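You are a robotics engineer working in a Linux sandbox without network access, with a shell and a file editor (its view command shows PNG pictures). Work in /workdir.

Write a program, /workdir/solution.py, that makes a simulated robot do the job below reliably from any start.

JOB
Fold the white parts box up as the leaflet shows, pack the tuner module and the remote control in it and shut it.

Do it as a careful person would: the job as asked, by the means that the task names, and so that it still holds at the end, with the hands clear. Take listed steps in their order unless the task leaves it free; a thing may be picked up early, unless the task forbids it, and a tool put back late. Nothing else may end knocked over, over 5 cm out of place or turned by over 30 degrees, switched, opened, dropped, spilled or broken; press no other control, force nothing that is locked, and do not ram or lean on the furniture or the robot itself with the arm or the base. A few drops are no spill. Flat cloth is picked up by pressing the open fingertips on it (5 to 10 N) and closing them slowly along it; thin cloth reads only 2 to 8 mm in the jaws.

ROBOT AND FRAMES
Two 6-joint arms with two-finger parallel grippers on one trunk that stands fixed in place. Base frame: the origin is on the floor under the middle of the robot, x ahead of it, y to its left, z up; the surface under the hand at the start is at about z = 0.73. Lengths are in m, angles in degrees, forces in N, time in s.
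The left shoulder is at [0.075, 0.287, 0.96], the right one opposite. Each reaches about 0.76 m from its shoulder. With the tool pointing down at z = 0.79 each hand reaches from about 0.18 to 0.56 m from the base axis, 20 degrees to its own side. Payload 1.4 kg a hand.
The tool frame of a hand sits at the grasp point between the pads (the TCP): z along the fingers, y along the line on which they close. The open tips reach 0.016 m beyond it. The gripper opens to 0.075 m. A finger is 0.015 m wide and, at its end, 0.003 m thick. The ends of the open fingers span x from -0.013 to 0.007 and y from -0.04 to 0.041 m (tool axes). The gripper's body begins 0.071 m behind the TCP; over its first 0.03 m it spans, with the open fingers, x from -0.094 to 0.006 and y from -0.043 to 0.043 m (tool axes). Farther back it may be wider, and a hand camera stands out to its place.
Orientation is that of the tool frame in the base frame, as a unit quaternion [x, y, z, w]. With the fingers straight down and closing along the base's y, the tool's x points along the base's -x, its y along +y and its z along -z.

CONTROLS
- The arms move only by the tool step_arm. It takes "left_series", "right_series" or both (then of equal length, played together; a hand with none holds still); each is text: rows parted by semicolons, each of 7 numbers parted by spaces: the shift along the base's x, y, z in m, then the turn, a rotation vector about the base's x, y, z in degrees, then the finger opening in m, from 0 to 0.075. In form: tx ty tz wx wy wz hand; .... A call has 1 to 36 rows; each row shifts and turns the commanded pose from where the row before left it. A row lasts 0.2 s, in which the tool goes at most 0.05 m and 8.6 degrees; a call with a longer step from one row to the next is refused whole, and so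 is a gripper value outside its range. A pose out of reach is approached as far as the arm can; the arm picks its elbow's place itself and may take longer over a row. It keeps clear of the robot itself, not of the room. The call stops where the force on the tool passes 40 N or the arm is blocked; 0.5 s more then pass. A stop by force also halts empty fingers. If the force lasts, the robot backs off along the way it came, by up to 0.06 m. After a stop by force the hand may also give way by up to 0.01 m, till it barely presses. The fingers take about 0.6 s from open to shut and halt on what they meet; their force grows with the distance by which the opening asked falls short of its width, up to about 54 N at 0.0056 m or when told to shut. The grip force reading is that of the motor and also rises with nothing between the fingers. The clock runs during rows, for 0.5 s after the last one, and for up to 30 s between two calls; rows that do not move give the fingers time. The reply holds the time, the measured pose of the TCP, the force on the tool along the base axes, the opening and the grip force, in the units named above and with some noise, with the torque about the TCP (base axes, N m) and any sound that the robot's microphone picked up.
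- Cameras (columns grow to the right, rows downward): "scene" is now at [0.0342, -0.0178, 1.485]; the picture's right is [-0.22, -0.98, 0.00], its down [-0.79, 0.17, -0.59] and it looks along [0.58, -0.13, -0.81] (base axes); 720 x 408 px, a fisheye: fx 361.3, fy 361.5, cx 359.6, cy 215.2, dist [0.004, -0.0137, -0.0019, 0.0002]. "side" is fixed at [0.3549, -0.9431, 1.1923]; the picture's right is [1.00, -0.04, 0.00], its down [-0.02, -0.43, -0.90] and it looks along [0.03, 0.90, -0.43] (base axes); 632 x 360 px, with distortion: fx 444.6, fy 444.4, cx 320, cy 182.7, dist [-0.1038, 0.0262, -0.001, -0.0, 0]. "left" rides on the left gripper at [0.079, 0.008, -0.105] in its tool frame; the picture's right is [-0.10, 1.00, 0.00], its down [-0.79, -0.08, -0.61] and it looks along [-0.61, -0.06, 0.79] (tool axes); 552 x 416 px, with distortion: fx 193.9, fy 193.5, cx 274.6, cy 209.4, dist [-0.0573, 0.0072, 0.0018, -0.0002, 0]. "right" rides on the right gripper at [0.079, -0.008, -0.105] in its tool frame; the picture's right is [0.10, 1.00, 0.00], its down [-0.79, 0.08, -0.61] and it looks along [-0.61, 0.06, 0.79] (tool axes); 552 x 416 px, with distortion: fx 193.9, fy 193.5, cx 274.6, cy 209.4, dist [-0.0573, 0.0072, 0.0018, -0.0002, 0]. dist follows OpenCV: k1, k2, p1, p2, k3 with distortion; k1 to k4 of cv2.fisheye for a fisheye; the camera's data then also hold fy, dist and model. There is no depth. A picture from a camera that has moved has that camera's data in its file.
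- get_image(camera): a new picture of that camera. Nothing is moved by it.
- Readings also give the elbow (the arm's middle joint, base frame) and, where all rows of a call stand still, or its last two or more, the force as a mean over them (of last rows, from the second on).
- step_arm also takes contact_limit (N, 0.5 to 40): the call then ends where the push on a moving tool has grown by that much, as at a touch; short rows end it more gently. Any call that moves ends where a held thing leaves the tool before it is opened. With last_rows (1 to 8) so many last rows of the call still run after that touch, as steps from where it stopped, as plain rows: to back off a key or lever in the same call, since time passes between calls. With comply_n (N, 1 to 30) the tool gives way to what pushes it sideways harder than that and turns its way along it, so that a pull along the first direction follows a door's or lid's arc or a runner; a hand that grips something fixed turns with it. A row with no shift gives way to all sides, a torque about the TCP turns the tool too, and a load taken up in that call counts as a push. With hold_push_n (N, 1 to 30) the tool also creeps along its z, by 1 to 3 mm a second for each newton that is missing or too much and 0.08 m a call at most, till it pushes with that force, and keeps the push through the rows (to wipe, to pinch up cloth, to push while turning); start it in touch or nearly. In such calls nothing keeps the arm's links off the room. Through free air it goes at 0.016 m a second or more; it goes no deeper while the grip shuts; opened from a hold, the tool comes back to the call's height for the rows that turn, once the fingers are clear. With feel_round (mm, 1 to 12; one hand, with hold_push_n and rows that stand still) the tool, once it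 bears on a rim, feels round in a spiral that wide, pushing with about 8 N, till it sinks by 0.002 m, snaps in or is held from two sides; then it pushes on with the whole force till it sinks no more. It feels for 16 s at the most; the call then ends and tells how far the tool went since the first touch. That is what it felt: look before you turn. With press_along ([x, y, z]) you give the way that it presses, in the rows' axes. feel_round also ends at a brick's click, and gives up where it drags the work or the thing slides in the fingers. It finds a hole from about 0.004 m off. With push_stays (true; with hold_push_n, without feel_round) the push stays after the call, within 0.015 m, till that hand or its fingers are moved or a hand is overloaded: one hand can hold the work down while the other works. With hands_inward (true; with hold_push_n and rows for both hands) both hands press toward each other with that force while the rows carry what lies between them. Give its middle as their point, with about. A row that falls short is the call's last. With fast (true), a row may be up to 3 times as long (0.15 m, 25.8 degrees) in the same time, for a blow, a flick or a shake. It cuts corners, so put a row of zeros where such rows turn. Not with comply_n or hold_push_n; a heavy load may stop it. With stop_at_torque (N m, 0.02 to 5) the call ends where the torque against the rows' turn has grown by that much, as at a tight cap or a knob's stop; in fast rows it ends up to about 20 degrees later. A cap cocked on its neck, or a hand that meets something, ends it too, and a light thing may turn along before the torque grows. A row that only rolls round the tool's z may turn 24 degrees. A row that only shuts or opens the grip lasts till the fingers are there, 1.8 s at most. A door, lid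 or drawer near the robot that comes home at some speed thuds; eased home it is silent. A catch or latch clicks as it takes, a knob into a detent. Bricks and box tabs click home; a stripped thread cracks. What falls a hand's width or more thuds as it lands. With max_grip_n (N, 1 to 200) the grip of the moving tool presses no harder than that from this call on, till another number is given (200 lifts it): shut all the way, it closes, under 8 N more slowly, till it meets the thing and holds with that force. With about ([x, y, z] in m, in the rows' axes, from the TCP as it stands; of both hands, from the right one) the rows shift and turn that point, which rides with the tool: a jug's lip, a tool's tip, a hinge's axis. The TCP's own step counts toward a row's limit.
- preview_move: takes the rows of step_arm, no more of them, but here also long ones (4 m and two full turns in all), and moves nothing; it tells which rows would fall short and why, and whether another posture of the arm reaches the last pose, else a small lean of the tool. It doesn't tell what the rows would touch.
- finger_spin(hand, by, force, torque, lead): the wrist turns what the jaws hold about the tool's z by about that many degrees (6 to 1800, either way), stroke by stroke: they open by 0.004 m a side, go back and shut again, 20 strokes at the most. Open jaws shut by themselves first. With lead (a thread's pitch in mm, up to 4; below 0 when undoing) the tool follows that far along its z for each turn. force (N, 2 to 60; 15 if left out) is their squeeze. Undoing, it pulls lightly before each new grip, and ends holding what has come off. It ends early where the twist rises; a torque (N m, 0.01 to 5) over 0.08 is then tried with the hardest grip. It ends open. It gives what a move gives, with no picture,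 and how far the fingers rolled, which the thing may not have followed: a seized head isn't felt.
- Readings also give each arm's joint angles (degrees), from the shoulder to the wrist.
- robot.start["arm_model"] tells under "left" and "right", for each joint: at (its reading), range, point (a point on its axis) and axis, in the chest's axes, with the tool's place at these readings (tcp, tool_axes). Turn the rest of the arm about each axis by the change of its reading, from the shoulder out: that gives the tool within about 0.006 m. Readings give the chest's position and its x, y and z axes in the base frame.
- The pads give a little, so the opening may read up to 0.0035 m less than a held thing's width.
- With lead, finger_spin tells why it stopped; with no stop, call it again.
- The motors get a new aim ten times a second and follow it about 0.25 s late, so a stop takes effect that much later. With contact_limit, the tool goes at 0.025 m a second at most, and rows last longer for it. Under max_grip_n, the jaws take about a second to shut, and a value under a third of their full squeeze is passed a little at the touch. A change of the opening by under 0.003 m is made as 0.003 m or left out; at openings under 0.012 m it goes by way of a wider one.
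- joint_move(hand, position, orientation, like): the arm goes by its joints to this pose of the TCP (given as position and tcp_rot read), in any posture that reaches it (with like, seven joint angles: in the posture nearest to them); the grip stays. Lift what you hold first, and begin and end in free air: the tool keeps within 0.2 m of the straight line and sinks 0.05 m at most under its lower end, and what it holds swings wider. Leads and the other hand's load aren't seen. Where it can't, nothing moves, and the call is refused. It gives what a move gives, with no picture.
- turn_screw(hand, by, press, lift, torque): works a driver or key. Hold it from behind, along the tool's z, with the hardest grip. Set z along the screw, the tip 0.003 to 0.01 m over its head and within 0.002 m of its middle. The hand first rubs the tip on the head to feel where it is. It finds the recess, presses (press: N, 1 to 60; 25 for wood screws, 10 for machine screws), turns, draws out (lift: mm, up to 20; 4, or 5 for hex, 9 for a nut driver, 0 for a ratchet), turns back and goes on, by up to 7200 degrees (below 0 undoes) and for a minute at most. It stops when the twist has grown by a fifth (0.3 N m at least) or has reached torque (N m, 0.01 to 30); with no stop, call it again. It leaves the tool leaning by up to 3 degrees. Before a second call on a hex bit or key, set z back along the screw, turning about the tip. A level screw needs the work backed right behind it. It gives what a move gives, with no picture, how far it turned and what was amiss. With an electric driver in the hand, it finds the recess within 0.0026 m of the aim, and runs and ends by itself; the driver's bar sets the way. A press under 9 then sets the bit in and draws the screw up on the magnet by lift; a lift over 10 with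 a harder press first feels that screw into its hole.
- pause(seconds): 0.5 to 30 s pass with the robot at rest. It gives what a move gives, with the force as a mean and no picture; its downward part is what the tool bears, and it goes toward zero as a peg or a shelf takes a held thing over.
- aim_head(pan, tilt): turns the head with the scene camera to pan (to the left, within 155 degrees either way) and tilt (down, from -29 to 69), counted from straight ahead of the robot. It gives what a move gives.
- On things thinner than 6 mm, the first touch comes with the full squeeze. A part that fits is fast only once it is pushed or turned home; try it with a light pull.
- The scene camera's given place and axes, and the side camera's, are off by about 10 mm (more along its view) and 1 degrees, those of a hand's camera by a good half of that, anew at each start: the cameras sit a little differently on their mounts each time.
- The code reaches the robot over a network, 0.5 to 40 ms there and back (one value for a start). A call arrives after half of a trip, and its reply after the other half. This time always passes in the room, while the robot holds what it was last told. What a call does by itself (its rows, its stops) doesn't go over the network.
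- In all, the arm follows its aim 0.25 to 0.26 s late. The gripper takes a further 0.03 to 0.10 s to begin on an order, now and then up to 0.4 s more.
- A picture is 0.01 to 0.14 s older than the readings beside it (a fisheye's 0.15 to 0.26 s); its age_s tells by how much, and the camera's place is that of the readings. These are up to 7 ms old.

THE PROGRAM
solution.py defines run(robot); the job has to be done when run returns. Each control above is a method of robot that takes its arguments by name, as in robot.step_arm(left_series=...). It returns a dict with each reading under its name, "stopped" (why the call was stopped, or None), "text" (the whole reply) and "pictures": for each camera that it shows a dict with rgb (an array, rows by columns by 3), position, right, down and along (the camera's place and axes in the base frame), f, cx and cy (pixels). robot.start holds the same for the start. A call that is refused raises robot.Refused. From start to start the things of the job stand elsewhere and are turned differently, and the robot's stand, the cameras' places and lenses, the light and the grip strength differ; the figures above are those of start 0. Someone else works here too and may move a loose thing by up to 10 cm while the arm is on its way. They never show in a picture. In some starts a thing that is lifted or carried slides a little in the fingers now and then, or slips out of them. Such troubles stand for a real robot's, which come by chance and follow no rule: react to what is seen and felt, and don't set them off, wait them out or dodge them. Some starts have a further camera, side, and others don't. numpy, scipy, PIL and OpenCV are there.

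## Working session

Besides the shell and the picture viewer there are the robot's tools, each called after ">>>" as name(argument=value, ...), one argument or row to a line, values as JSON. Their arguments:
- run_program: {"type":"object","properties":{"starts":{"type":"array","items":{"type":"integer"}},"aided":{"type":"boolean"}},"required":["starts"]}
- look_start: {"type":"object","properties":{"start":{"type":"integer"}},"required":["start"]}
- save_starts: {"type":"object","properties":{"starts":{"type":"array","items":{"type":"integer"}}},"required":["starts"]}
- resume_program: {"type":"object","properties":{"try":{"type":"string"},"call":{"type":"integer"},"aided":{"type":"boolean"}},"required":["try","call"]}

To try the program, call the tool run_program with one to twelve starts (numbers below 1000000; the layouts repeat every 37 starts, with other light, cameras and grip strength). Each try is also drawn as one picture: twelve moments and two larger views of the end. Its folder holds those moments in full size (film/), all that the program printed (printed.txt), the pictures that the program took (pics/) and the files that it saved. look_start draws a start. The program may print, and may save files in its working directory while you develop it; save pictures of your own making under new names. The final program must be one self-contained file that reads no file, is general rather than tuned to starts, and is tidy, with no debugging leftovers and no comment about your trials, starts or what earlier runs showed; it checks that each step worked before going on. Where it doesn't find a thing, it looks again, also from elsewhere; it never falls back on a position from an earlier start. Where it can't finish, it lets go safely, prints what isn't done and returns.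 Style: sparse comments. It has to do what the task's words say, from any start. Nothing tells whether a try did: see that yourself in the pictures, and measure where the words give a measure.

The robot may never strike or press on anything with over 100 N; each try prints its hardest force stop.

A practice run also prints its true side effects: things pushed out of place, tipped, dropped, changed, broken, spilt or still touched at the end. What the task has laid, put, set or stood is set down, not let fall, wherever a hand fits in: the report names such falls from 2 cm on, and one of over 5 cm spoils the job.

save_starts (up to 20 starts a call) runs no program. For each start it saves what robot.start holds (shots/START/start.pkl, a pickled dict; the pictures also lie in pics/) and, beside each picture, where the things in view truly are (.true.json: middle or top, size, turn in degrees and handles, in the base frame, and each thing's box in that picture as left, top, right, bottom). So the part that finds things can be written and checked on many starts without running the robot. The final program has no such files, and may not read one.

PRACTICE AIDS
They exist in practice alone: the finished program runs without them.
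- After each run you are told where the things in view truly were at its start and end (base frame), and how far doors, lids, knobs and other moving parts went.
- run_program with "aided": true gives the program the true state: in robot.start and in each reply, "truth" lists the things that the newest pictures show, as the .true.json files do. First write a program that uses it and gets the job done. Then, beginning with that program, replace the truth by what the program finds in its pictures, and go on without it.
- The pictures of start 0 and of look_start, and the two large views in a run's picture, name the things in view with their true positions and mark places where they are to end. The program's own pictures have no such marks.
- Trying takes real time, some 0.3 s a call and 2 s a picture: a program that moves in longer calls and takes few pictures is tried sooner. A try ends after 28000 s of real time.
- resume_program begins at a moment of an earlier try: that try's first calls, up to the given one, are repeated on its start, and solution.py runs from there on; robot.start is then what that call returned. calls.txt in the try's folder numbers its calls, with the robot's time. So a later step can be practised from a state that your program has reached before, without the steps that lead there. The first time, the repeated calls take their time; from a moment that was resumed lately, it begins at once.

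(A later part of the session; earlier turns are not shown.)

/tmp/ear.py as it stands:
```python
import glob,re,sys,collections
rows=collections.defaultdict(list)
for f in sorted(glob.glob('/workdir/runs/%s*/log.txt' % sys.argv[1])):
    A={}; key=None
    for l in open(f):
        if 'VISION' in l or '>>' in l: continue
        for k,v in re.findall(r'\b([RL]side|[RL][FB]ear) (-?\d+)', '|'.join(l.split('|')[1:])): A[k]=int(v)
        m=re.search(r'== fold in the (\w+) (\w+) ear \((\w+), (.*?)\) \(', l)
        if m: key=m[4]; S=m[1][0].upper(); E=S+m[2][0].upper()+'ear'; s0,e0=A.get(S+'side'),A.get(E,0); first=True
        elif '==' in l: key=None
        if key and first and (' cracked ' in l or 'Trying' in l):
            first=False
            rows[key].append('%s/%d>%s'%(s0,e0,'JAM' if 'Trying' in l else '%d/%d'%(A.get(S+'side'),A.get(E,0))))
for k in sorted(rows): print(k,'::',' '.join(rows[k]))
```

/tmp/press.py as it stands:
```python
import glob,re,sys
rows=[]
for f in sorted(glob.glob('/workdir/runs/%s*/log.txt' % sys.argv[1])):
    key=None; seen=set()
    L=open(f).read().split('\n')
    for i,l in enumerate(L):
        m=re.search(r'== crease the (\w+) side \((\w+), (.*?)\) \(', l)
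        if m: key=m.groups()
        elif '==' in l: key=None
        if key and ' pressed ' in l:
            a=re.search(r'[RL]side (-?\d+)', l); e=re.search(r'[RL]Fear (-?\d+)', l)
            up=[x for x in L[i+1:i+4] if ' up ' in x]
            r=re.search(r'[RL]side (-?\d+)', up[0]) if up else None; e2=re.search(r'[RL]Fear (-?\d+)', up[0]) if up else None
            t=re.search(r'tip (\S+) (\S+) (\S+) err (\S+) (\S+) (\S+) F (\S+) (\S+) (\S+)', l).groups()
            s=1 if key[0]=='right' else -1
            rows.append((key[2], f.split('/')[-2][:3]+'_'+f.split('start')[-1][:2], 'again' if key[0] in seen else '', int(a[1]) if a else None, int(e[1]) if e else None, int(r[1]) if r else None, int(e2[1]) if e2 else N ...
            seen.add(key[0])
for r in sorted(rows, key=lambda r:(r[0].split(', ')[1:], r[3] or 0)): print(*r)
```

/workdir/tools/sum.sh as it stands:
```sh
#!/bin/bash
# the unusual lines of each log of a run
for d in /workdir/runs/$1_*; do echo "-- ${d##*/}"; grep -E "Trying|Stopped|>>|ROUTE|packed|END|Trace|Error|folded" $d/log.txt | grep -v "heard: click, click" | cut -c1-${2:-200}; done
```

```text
truly, at the end (base frame, m): white parts box middle [0.397, 0.003, 0.731], turned 0.0 degrees; tuner module middle [0.396, -0.018, 0.741], turned 90.0 degrees; white parts box inside top [0.397, 0.004, 0.733], turned 0.0 degrees; remote control middle [0.392, 0.034, 0.741], turned -88.0 degrees; green magnet ring middle [0.338, -0.436, 0.745], turned -78.0 degrees; blue magnet ring middle [0.338, -0.502, 0.745], turned -78.0 degrees; spacer ring middle [0.438, -0.435, 0.745], turned -90.0 degrees; red magnet ring middle [0.433, -0.5, 0.745], turned -105.0 degrees; ring board middle [0.388, -0.535, 0.737], turned -90.0 degrees; spacer ring middle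 [0.343, -0.569, 0.745], turned -90.0 degrees; white parts box left back ear middle [0.329, 0.071, 0.761], turned to 89.9 degrees (shut 90.0, open 0.0); white parts box wall top middle [0.397, -0.066, 0.79], turned to 79.8 degrees (shut 90.0, open 0.0); green magnet ring middle [0.433, -0.568, 0.745], turned -105.0 degrees; white parts box left front ear middle [0.33, -0.066, 0.761], turned to 89.6 degrees (shut 90.0, open 0.0); white parts box back wall middle [0.396, 0.075, 0.761], turned to 88.0 degrees (shut 90.0, open 0.0); white parts box front wall middle [0.397, -0.069, 0.761], turned to 89.6 degrees (shut 90.0, open 0.0)
truly, parts that move: white parts box left lid wing turns from 90 (shut) to 0 (open) degrees: 0 at the start, 0 to 166.8 on the way, 99.8 at the end; white parts box left back ear turns from 90 (shut) to 0 (open) degrees: 0 at the start, -28.2 to 162.9 on the way, 89.9 at the end; white parts box lid flap turns from 90 (shut) to 0 (open) degrees: -0 at the start, -0 to 107.6 on the way, 85 at the end; white parts box lid turns from 90 (shut) to 0 (open) degrees: -0 at the start, -0.1 to 94.8 on the way, 94.8 at the end; white parts box back wall turns from 90 (shut) to 0 (open) degrees: -0 at the start, -1 to 90.5 on the way, 88 at the end; white parts box left side turns from 90 (shut) to 0 (open) degrees: 0 at the start, 0 to 148.5 on the way, 89.8 at the end; white parts box right back ear turns from 90 (shut) to 0 (open) degrees: 0 at the start, -32 to 162.7 on the way, 90 at the end; white parts box right side turns from 90 (shut) to 0 (open) degrees: -0 at the start, -0 to 148 on the way, 89.8 at the end

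start 140: the program ran to its end; ended at 1200 s after 597 calls; force stops 0; side effects: none; picture: runs/076_start140/film.png
truly, at the start (base frame, m): white parts box middle [0.483, 0.095, 0.731], turned 162.0 degrees; tuner module middle [0.338, 0.384, 0.738], turned 128.0 degrees; white parts box inside top [0.482, 0.094, 0.733], turned 162.0 degrees; remote control middle [0.324, -0.302, 0.738], turned -2.0 degrees; white parts box right lid wing middle [0.312, -0.058, 0.731], turned to 0.0 degrees (shut 90.0, open 0.0); white parts box right back ear middle [0.333, 0.042, 0.731], turned to 0.0 degrees (shut 90.0, open 0.0); white parts box right front ear middle [0.394, 0.227, 0.731], turned to -0.0 degrees (shut 90.0, open 0.0); white parts box lid middle [0.421, -0.091, 0.731], turned to -0.0 degrees (shut 90.0, open 0.0); white parts box right side middle [0.363, 0.135, 0.731], turned to -0.0 degrees (shut 90.0, open 0.0); white parts box lid flap middle [0.393, -0.177, 0.731], turned to -0.0 degrees (shut 90.0, open 0.0); white parts box back wall middle [0.451, 0.0, 0.731], turned to -0.0 degrees (shut 90.0, open 0.0); white parts box front wall middle [0.514, 0.191, 0.731], turned to -0.0 degrees (shut 90.0, open 0.0); white parts box wall top middle [0.524, 0.222, 0.731], turned to -0.0 degrees (shut 90.0, open 0.0); white parts box inner wall middle [0.534, 0.252, 0.731], turned to -0.0 degrees (shut 90.0, open 0.0); white parts box left lid wing middle [0.528, -0.13, 0.731], turned to 0.0 degrees (shut 90.0, open 0.0); white parts box left back ear middle [0.571, -0.037, 0.731], turned to 0.0 degrees (shut 90.0, open 0.0)
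truly, at the end (base frame, m): white parts box middle [0.394, 0.016, 0.731], turned -178.0 degrees; tuner module middle [0.388, 0.034, 0.741], turned 91.0 degrees; white parts box inside top [0.394, 0.015, 0.733], turned -178.0 degrees; remote control middle [0.391, -0.017, 0.741], turned -87.0 degrees; green magnet ring middle [0.288, -0.536, 0.745], turned -78.0 degrees; spacer ring middle [0.388, -0.535, 0.745], turned -90.0 degrees; white parts box wall top middle [0.391, 0.085, 0.79], turned to 80.2 degrees (shut 90.0, open 0.0); white parts box right front ear middle [0.324, 0.082, 0.761], turned to 89.6 degrees (shut 90.0, open 0.0); white parts box front wall middle [0.391, 0.088, 0.761], turned to 89.6 degrees (shut 90.0, open 0.0); white parts box inner wall middle [0.391, 0.081, 0.762], turned to 99.0 degrees (shut 90.0, open 0.0); blue magnet ring middle [0.288, -0.602, 0.745], turned -78.0 degrees; white parts box lid flap middle [0.392, 0.077, 0.761], turned to 86.6 degrees (shut 90.0, open 0.0); white parts box right back ear middle [0.329, -0.052, 0.761], turned to 93.6 degrees (shut 90.0, open 0.0); red magnet ring middle [0.383, -0.6, 0.745], turned -105.0 degrees; white parts box back wall middle [0.396, -0.056, 0.761], turned to 88.3 degrees (shut 90.0, open 0.0); white parts box left front ear middle [0.459, 0.087, 0.761], turned to 89.6 degrees (shut 90.0, open 0.0)
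truly, parts that move: white parts box right lid wing turns from 90 (shut) to 0 (open) degrees: 0 at the start, 0 to 171.5 on the way, 101.7 at the end; white parts box right back ear turns from 90 (shut) to 0 (open) degrees: 0 at the start, -38.9 to 166.7 on the way, 93.6 at the end; white parts box right front ear turns from 90 (shut) to 0 (open) degrees: -0 at the start, -38.6 to 144.9 on the way, 89.6 at the end; white parts box lid turns from 90 (shut) to 0 (open) degrees: -0 at the start, -0.5 to 93.4 on the way, 93.4 at the end; white parts box right side turns from 90 (shut) to 0 (open) degrees: -0 at the start, -0 to 151.3 on the way, 89.6 at the end; white parts box lid flap turns from 90 (shut) to 0 (open) degrees: -0 at the start, -0 to 110 on the way, 86.6 at the end; white parts box back wall turns from 90 (shut) to 0 (open) degrees: -0 at the start, -1.3 to 90.6 on the way, 88.3 at the end; white parts box front wall turns from 90 (shut) to 0 (open) degrees: -0 at the start, -0.2 to 89.9 on the way, 89.6 at the end

start 141: the program ran to its end; ended at 988 s after 476 calls; force stops 0; side effects: none; picture: runs/076_start141/film.png
truly, at the start (base frame, m): white parts box middle [0.496, 0.124, 0.731], turned -172.0 degrees; tuner module middle [0.424, 0.393, 0.738], turned -94.0 degrees; white parts box inside top [0.497, 0.123, 0.733], turned -172.0 degrees; remote control middle [0.508, -0.285, 0.738], turned 146.0 degrees; white parts box right lid wing middle [0.413, -0.09, 0.731], turned to 0.0 degrees (shut 90.0, open 0.0); white parts box right back ear middle [0.386, 0.01, 0.731], turned to 0.0 degrees (shut 90.0, open 0.0); white parts box right side middle [0.372, 0.106, 0.731], turned to -0.0 degrees (shut 90.0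, open 0.0); white parts box lid middle [0.525, -0.07, 0.731], turned to -0.0 degrees (shut 90.0, open 0.0); white parts box back wall middle [0.511, 0.025, 0.731], turned to -0.0 degrees (shut 90.0, open 0.0); white parts box lid flap middle [0.538, -0.16, 0.731], turned to -0.0 degrees (shut 90.0, open 0.0); white parts box right front ear middle [0.358, 0.203, 0.731], turned to -0.0 degrees (shut 90.0, open 0.0); white parts box left lid wing middle [0.638, -0.057, 0.731], turned to 0.0 degrees (shut 90.0, open 0.0); white parts box left back ear middle [0.635, 0.046, 0.731], turned to 0.0 degrees (shut 90.0, open 0.0); white parts box front wall middle [0.482, 0.224, 0.731], turned to -0.0 degrees (shut 90.0, open 0.0); green magnet ring middle [0.388, -0.436, 0.745], turned -78.0 degrees; white parts box wall top middle [0.477, 0.256, 0.731], turned to -0.0 degrees (shut 90.0, open 0.0)
truly, at the end (base frame, m): white parts box middle [0.406, 0.003, 0.731], turned 180.0 degrees; tuner module middle [0.396, 0.021, 0.741], turned -91.0 degrees; white parts box inside top [0.406, 0.001, 0.733], turned 180.0 degrees; remote control middle [0.408, -0.035, 0.741], turned 89.0 degrees; green magnet ring middle [0.388, -0.436, 0.745], turned -78.0 degrees; blue magnet ring middle [0.388, -0.502, 0.745], turned -78.0 degrees; spacer ring middle [0.488, -0.435, 0.745], turned -90.0 degrees; red magnet ring middle [0.483, -0.5, 0.745], turned -105.0 degrees; spacer ring middle [0.393, -0.569, 0.745], turned -90.0 degrees; ring board middle [0.438, -0.535, 0.737], turned -90.0 degrees; white parts box wall top middle [0.406, 0.072, 0.79], turned to 80.1 degrees (shut 90.0, open 0.0); white parts box right front ear middle [0.339, 0.071, 0.761], turned to 89.6 degrees (shut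 90.0, open 0.0); white parts box right back ear middle [0.339, -0.065, 0.761], turned to 90.0 degrees (shut 90.0, open 0.0); white parts box front wall middle [0.406, 0.075, 0.761], turned to 89.6 degrees (shut 90.0, open 0.0); white parts box inner wall middle [0.406, 0.068, 0.762], turned to 99.1 degrees (shut 90.0, open 0.0); white parts box back wall middle [0.406, -0.07, 0.761], turned to 88.0 degrees (shut 90.0, open 0.0)
truly, parts that move: white parts box right lid wing turns from 90 (shut) to 0 (open) degrees: 0 at the start, 0 to 171.3 on the way, 100.4 at the end; white parts box right back ear turns from 90 (shut) to 0 (open) degrees: 0 at the start, -29.2 to 161.2 on the way, 90 at the end; white parts box right side turns from 90 (shut) to 0 (open) degrees: -0 at the start, -0 to 148.8 on the way, 89.7 at the end; white parts box lid turns from 90 (shut) to 0 (open) degrees: -0 at the start, -0.2 to 94.5 on the way, 94.5 at the end; white parts box back wall turns from 90 (shut) to 0 (open) degrees: -0 at the start, -1.3 to 90.5 on the way, 88 at the end; white parts box lid flap turns from 90 (shut) to 0 (open) degrees: -0 at the start, -0 to 115.6 on the way, 85.4 at the end; white parts box right front ear turns from 90 (shut) to 0 (open) degrees: -0 at the start, -28.9 to 149.9 on the way, 89.6 at the end; white parts box left lid wing turns from 90 (shut) to 0 (open) degrees: 0 at the start, 0 to 172 on the way, 101.8 at the end

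start 143: the program ran to its end; ended at 1078 s after 530 calls; force stops 0; side effects: none; picture: runs/076_start143/film.png
truly, at the start (base frame, m): white parts box middle [0.513, 0.131, 0.731], turned 157.0 degrees; tuner module middle [0.592, 0.454, 0.738], turned -129.0 degrees; white parts box inside top [0.513, 0.129, 0.733], turned 157.0 degrees; remote control middle [0.594, -0.278, 0.738], turned 115.0 degrees; blue magnet ring middle [0.388, -0.452, 0.745], turned -78.0 degrees; spacer ring middle [0.393, -0.519, 0.745], turned -90.0 degrees; green magnet ring middle [0.388, -0.386, 0.745], turned -78.0 degrees; ring board middle [0.438, -0.485, 0.737], turned -90.0 degrees; red magnet ring middle [0.483, -0.45, 0.745], turned -105.0 degrees; red magnet ring middle [0.388, -0.586, 0.745], turned -78.0 degrees; green magnet ring middle [0.483, -0.518, 0.745], turned -105.0 degrees; spacer ring middle [0.488, -0.385, 0.745], turned -90.0 degrees; blue magnet ring middle [0.483, -0.584, 0.745], turned -105.0 degrees; white parts box right back ear middle [0.359, 0.09, 0.731], turned to 0.0 degrees (shut 90.0, open 0.0); white parts box right side middle [0.398, 0.18, 0.731], turned to -0.0 degrees (shut 90.0, open 0.0); white parts box right front ear middle [0.436, 0.27, 0.731], turned to -0.0 degrees (shut 90.0, open 0.0)
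truly, at the end (base frame, m): white parts box middle [0.4, 0.031, 0.731], turned 179.0 degrees; tuner module middle [0.383, 0.049, 0.741], turned -91.0 degrees; white parts box inside top [0.4, 0.029, 0.733], turned 179.0 degrees; remote control middle [0.39, -0.006, 0.741], turned 89.0 degrees; green magnet ring middle [0.388, -0.386, 0.745], turned -78.0 degrees; blue magnet ring middle [0.388, -0.452, 0.745], turned -78.0 degrees; spacer ring middle [0.488, -0.385, 0.745], turned -90.0 degrees; spacer ring middle [0.393, -0.519, 0.745], turned -90.0 degrees; ring board middle [0.438, -0.485, 0.737], turned -90.0 degrees; red magnet ring middle [0.483, -0.45, 0.745], turned -105.0 degrees; white parts box wall top middle [0.4, 0.099, 0.79], turned to 80.3 degrees (shut 90.0, open 0.0); white parts box right front ear middle [0.333, 0.1, 0.761], turned to 89.6 degrees (shut 90.0, open 0.0); white parts box front wall middle [0.4, 0.103, 0.761], turned to 89.6 degrees (shut 90.0, open 0.0); white parts box inner wall middle [0.4, 0.095, 0.762], turned to 98.9 degrees (shut 90.0, open 0.0); white parts box lid flap middle [0.4, 0.091, 0.759], turned to 85.8 degrees (shut 90.0, open 0.0); green magnet ring middle [0.483, -0.518, 0.745], turned -105.0 degrees
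truly, parts that move: white parts box right back ear turns from 90 (shut) to 0 (open) degrees: 0 at the start, -31 to 161.3 on the way, 90.8 at the end; white parts box right side turns from 90 (shut) to 0 (open) degrees: -0 at the start, -0 to 149.2 on the way, 89.7 at the end; white parts box right front ear turns from 90 (shut) to 0 (open) degrees: -0 at the start, -30.6 to 142.8 on the way, 89.6 at the end; white parts box lid flap turns from 90 (shut) to 0 (open) degrees: -0 at the start, -0 to 115.5 on the way, 85.8 at the end; white parts box front wall turns from 90 (shut) to 0 (open) degrees: -0 at the start, -0.1 to 89.9 on the way, 89.6 at the end; white parts box wall top turns from 90 (shut) to 0 (open) degrees: -0 at the start, -0 to 96.9 on the way, 80.3 at the end; white parts box left side turns from 90 (shut) to 0 (open) degrees: 0 at the start, 0 to 144.5 on the way, 89.8 at the end; white parts box left front ear turns from 90 (shut) to 0 (open) degrees: -0 at the start, -18 to 147.9 on the way, 89.6 at the end
```

```bash
cd /workdir; ls; ls src; wc -l src/*; cat /tmp/p37.out | tail -30; tools/sum.sh 076 200 | head -150
```

```text
__pycache__
dev
exp
pics
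runs
shots
solution.py
src
start0
tools
view
a_arm.py
b_box.py
c_see.py
cb_table.py
d_rig.py
e_plan.py
f_fold.py
g_walls.py
h_pack.py
i_lid.py
j_place.py
k_job.py
z_debug.py
   160 src/a_arm.py
   125 src/b_box.py
   316 src/c_see.py
   120 src/cb_table.py
   268 src/d_rig.py
   100 src/e_plan.py
   194 src/f_fold.py
   190 src/g_walls.py
   164 src/h_pack.py
   200 src/i_lid.py
   164 src/j_place.py
   143 src/k_job.py
   105 src/z_debug.py
  2249 total
9* e300 520 105 152 r | FETCH(t 0.4 (180, 20, 0, 0, 0) (90, 140, 25)) [413 170 152] .4 1 | [413 145 179] 1.2 1 1 1 1 .4 1.2 .6 | .9 1 1.2 1 1.1 | FETCH(r 0.4 (180, 20, 0, 0, 0) (330, 190, 25)) [398 -5 179] .3 .2 | .6 (0.6) .9 (0.6) 1 267s
12* e200 337 159 215 l | 1.2 1 | [398 145 179] .5 1 1 1 1 1 1.2 .7 | 1 1 .7 1 .5 | FETCH(r 0.2 (180, 20, 0, 0, 0) (0, 190, 0)) [398 20 179] .4 .2 | .6 (0.6) .9 (0.9) 1 255s
-- 076_start127
527 packed True 12 -19 11 |
547 packed True 2 37 11 |
The box is folded, packed and shut.
576 END {RFear: 89.6, RBear: 90.7, Rwing: 99.5, Rside: 89.7, inner: 98.2, top: 81.0, front: 89.6, back: 88.1, lid: 94.0, flap: 85.8, LFear: 89.6, Lwing: 99.8, Lside: 89.7, LBear: 90.9} real 3190 cpu 1
-- 076_start128
436 packed True 7 -18 11 |
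456 packed True 4 37 11 |
The box is folded, packed and shut.
485 END {inner: 99.2, top: 80.0, RFear: 89.6, front: 89.6, flap: 86.2, Rside: 89.6, lid: 93.7, Rwing: 99.8, RBear: 91.1, back: 88.1, Lside: 89.6, LFear: 89.6, LBear: 91.4, Lwing: 100.3} real 2689 cpu 
-- 076_start130
Trying again to fold in the right back ear: the box has moved.
Trying again to fold in the right back ear: the right back ear jammed.
Trying again to fold in the right back ear: the right back ear jammed.
Trying again to fold in the right back ear: the right back ear jammed.
   274 >> ['stopped in row 10 (right hand): the force on the tool passed its limit at 40 N (the readings are from after the stop); the commanded pose is now the measured one'] ['-8 0 1', '4 2 0']
Trying again to fold in the right back ear: a move was cut short: stopped in row 10 (right hand): the force on the tool passed its limit at 40 N (the readings are from after the stop); the commanded p
Trying again to fold in the right back ear: the right back ear jammed.
Stopped, as it failed to fold in the right back ear. Not done: fold in the right back ear, fold in the left front ear, fold in the left back ear, bend the top of the front wall, roll the front wall ov
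304 END {Rside: 89.8, RFear: 85.9, RBear: -83.6, Rwing: 0.1, front: -0.1, top: -0.4, lid: -0.1, flap: 0.0, inner: 0.5, back: 0.1, Lwing: 0.0, Lside: 84.6, LBear: -11.4, LFear: -11.5} real 1851 cpu 55 
-- 076_start131
Trying again to fold in the right back ear: the right back ear jammed.
539 packed True 13 -16 11 |
559 packed True 9 37 11 |
The box is folded, packed and shut.
591 END {RFear: -68.2, inner: 99.7, top: 79.5, front: 89.6, Rside: 89.7, RBear: 94.7, Rwing: 101.6, LFear: 89.6, back: 88.4, Lside: 89.7, lid: 93.1, flap: 86.9, LBear: 94.8, Lwing: 101.7} real 3421 cp
-- 076_start132
444 packed True 2 -18 11 |
464 packed True 6 35 11 |
The box is folded, packed and shut.
494 END {RBear: 90.6, Rwing: 98.8, RFear: 89.6, Rside: 89.6, back: 88.0, lid: 93.7, front: 89.6, top: 80.5, flap: 86.1, inner: 98.7, Lwing: 96.2, LBear: 90.8, Lside: 89.6, LFear: 89.6} real 2639 cpu 8
-- 076_start133
   90 >> ["right hand out of reach, approached as far as the arm can: row 8 (row 8: the arm would meet the robot's body; short by 0.004 m and 1.0 degrees)"] 
Trying again to bend up the right side: a move was cut short: out of reach.
504 packed True -7 -14 11 | | box moved 3 2 0 tilt 0
524 packed True -1 36 11 |
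The box is folded, packed and shut.
554 END {front: 89.6, top: 80.5, inner: 98.7, RFear: 89.6, LFear: 89.6, Rside: 89.7, flap: 85.9, Rwing: 99.5, Lside: 89.7, LBear: 91.8, back: 88.1, Lwing: 101.0, lid: 94.0, RBear: 91.8} real 3165 cpu 
-- 076_start135
   185 >> ['stopped in row 16 (right hand): the force on the tool passed its limit at 40 N (the readings are from after the stop); the commanded pose is now the measured one'] ['2 -1 1', '1 0 1']
Trying again to fold in the right back ear: a move was cut short: stopped in row 16 (right hand): the force on the tool passed its limit at 40 N (the readings are from after the stop); the commanded p
   341 >> ["right hand out of reach, approached as far as the arm can: row 8 (row 8: the arm would meet the robot's body; short by 0.004 m and 1.0 degrees)"] 
Trying again to bend up the right wing: a move was cut short: out of reach.
482 packed True 9 -18 11 |
502 packed True 7 36 11 |
The box is folded, packed and shut.
532 END {RBear: 91.0, Rwing: 100.5, Rside: 89.6, back: 88.1, front: 89.6, top: 80.8, RFear: 89.6, inner: 98.4, lid: 93.6, LFear: 89.6, flap: 86.2, Lside: 89.6, LBear: 91.3, Lwing: 97.7} real 2797 cpu 
-- 076_start136
Trying again to bend up the right side: the right side bends no further.
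481 packed True -4 -14 11 |
501 packed True 3 33 11 |
Trying again to shut the lid: the flap did not go into the box.
   523 ROUTE left gaps 1 151 117 at [0 0 2] of 12
The box is folded, packed and shut.
559 END {Rwing: 100.2, back: 88.0, lid: 94.3, RBear: 89.9, flap: 84.5, Rside: 89.7, Lwing: 100.0, LBear: 89.8, inner: 97.9, top: 82.3, front: 89.6, LFear: 89.6, RFear: 89.6, Lside: 89.7} real 3051 cpu
-- 076_start139
Trying again to bend up the left wing: the left wing bends no further.
Trying again to pack the tuner module: the tuner module is not where it was.
573 packed True -1 -15 11 |
593 packed True -4 32 11 |
The box is folded, packed and shut.
624 END {Lwing: 99.8, LBear: 89.9, flap: 85.0, lid: 94.8, back: 88.0, Lside: 89.8, RBear: 90.0, Rside: 89.8, RFear: 89.6, Rwing: 98.5, front: 89.6, top: 79.8, inner: 99.3, LFear: 89.6} real 3285 cpu 1
-- 076_start140
Trying again to fold in the right back ear: the right back ear jammed.
Trying again to fold in the right back ear: the right back ear jammed.
Trying again to fold in the left front ear: the left hand does not reach its aim.
Trying again to fold in the left front ear: the left hand does not reach its aim.
548 packed True 5 -17 11 |
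568 packed True 4 34 11 |
The box is folded, packed and shut.
597 END {Rwing: 101.7, RBear: 93.6, RFear: 89.6, lid: 93.4, Rside: 89.6, flap: 86.6, back: 88.3, front: 89.6, top: 80.2, inner: 99.0, Lwing: 100.9, LBear: 93.6, Lside: 89.6, LFear: 89.6} real 3108 cpu
-- 076_start141
425 packed True 10 -18 11 |
445 packed True -2 38 11 |
The box is folded, packed and shut.
476 END {Rwing: 100.4, RBear: 90.0, Rside: 89.7, lid: 94.5, back: 88.0, flap: 85.4, RFear: 89.6, Lwing: 101.8, LBear: 90.0, front: 89.6, top: 80.1, inner: 99.1, Lside: 89.7, LFear: 89.6} real 2617 cpu
-- 076_start143
480 packed True 16 -19 11 | back 42 | box moved -1 4 0 tilt 0
500 packed True 9 37 11 |
The box is folded, packed and shut.
530 END {RBear: 90.8, Rside: 89.7, RFear: 89.6, flap: 85.8, front: 89.6, top: 80.3, Lside: 89.8, LFear: 89.6, inner: 98.9, back: 88.2, LBear: 92.8, lid: 94.1, Lwing: 98.3, Rwing: 98.5} real 3030 cpu 1
```

```bash
cd /workdir; python /tmp/press.py 076; python /tmp/ear.py 076
```

```text
45, -45, -10, -25 076_13  142 -16 84 -3 x 65 z 21 Fin 6 Fz -12
-45, -45, -10, 0 076_14  144 -18 85 -6 x 61 z 20 Fin 5 Fz -11
45, -45, 5, 0 076_14  149 -29 87 -12 x 58 z 22 Fin 3 Fz -15
45, -45, 5, 0 076_13  159 -71 93 -38 x 55 z 17 Fin 3 Fz -14
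0, -90, -10, 0 076_13  144 -17 85 -5 x 67 z 20 Fin 5 Fz -14
0, -90, 5, 0 076_12  148 -28 87 -12 x 57 z 25 Fin 4 Fz -15
0, -90, 5, 0 076_12  149 -28 87 -12 x 59 z 24 Fin 4 Fz -16
0, -90, 5, 0 076_13  149 -28 87 -12 x 58 z 23 Fin 4 Fz -15
0, -90, 5, 0 076_13  149 -29 87 -12 x 58 z 24 Fin 4 Fz -16
0, -90, 5, 0 076_12 again 151 -36 89 -17 x 58 z 23 Fin 4 Fz -16
0, -90, 5, 0 076_14  151 -39 88 -17 x 52 z 25 Fin 3 Fz -14
0, -90, 5, 0 076_12 again 156 -56 92 -27 x 56 z 21 Fin 3 Fz -15
0, -90, 5, 0 076_13  159 -71 92 -36 x 54 z 19 Fin 3 Fz -14
45, 45, -10, -25 076_12  146 -25 85 -10 x 62 z 19 Fin 5 Fz -13
45, 45, -10, -25 076_13  148 -32 87 -14 x 56 z 20 Fin 4 Fz -14
45, 45, -10, 0 076_13  144 -17 85 -5 x 62 z 19 Fin 5 Fz -11
45, 45, -10, 0 076_12  146 -21 86 -8 x 59 z 21 Fin 4 Fz -13
45, 45, 5, 0 076_13  146 -23 86 -9 x 59 z 24 Fin 4 Fz -15
45, 45, 5, 0 076_13  146 -23 86 -9 x 57 z 24 Fin 4 Fz -15
0, 45, 5, 0 076_13  148 -30 87 -14 x 57 z 24 Fin 4 Fz -14
45, 90, -10, -25 076_13  141 -13 83 -1 x 70 z 18 Fin 4 Fz -14
45, 90, -10, 0 076_14  144 -17 85 -4 x 56 z 21 Fin 4 Fz -13
45, 90, 5, -25 076_14  146 -26 86 -12 x 59 z 19 Fin 4 Fz -14
0, 90, 5, 0 076_13  148 -28 87 -12 x 59 z 24 Fin 4 Fz -15
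0, 90, 5, 0 076_14  149 -31 88 -13 x 57 z 24 Fin 4 Fz -16
-45, 90, 5, 25 076_13  147 -28 86 -12 x 63 z 17 Fin 5 Fz -16
-1, 30, 12, 0 :: 92/-83>92/-83 86/35>86/81 86/35>JAM
-1, 41, 12, 0 :: 90/-84>JAM
-1, 41, 3, 0 :: 92/-27>90/70 83/-27>81/-27 81/-10>84/71 87/-12>82/73 82/-12>85/75 82/-8>82/67 82/-36>82/-36 90/-38>90/-38 73/-38>JAM 85/-5>83/73 81/-5>84/66 86/-12>84/69 82/-12>83/73 84/-3>84/70 81/-14>85/70 85/-5>83/71 78/-5>86/73 81/-9>85/68 81/-12>86/74 82/-9>82/67 81/-1>81/76 87/-14>85/74 87/-12>87/74 82/-17>84/75 89/35>89/76 83/-4>83/72 79/-12>84/73 82/-12>84/70 86/-13>86/73 81/-14>88/68 74/-6>83/66
1, 0, 12, 20 :: 92/-84>JAM
1, 0, 3, 0 :: 80/32>JAM
1, 15, 12, 20 :: 92/-84>JAM
1, 15, 3, 0 :: 85/-10>85/73 86/-8>80/74 92/-36>86/73 93/-29>84/73 87/-14>81/72 86/-9>81/72 86/-9>79/72 83/-1>75/72 85/-14>80/76 88/-17>79/71 86/-12>81/72
1, 15, 3, 20 :: 90/-84>JAM 85/-4>83/68
1, 30, 12, 0 :: 82/-3>82/71 85/-6>85/70
1, 30, 3, 0 :: 92/-84>JAM 87/-12>77/71 83/-12>78/72 87/-12>79/69
```

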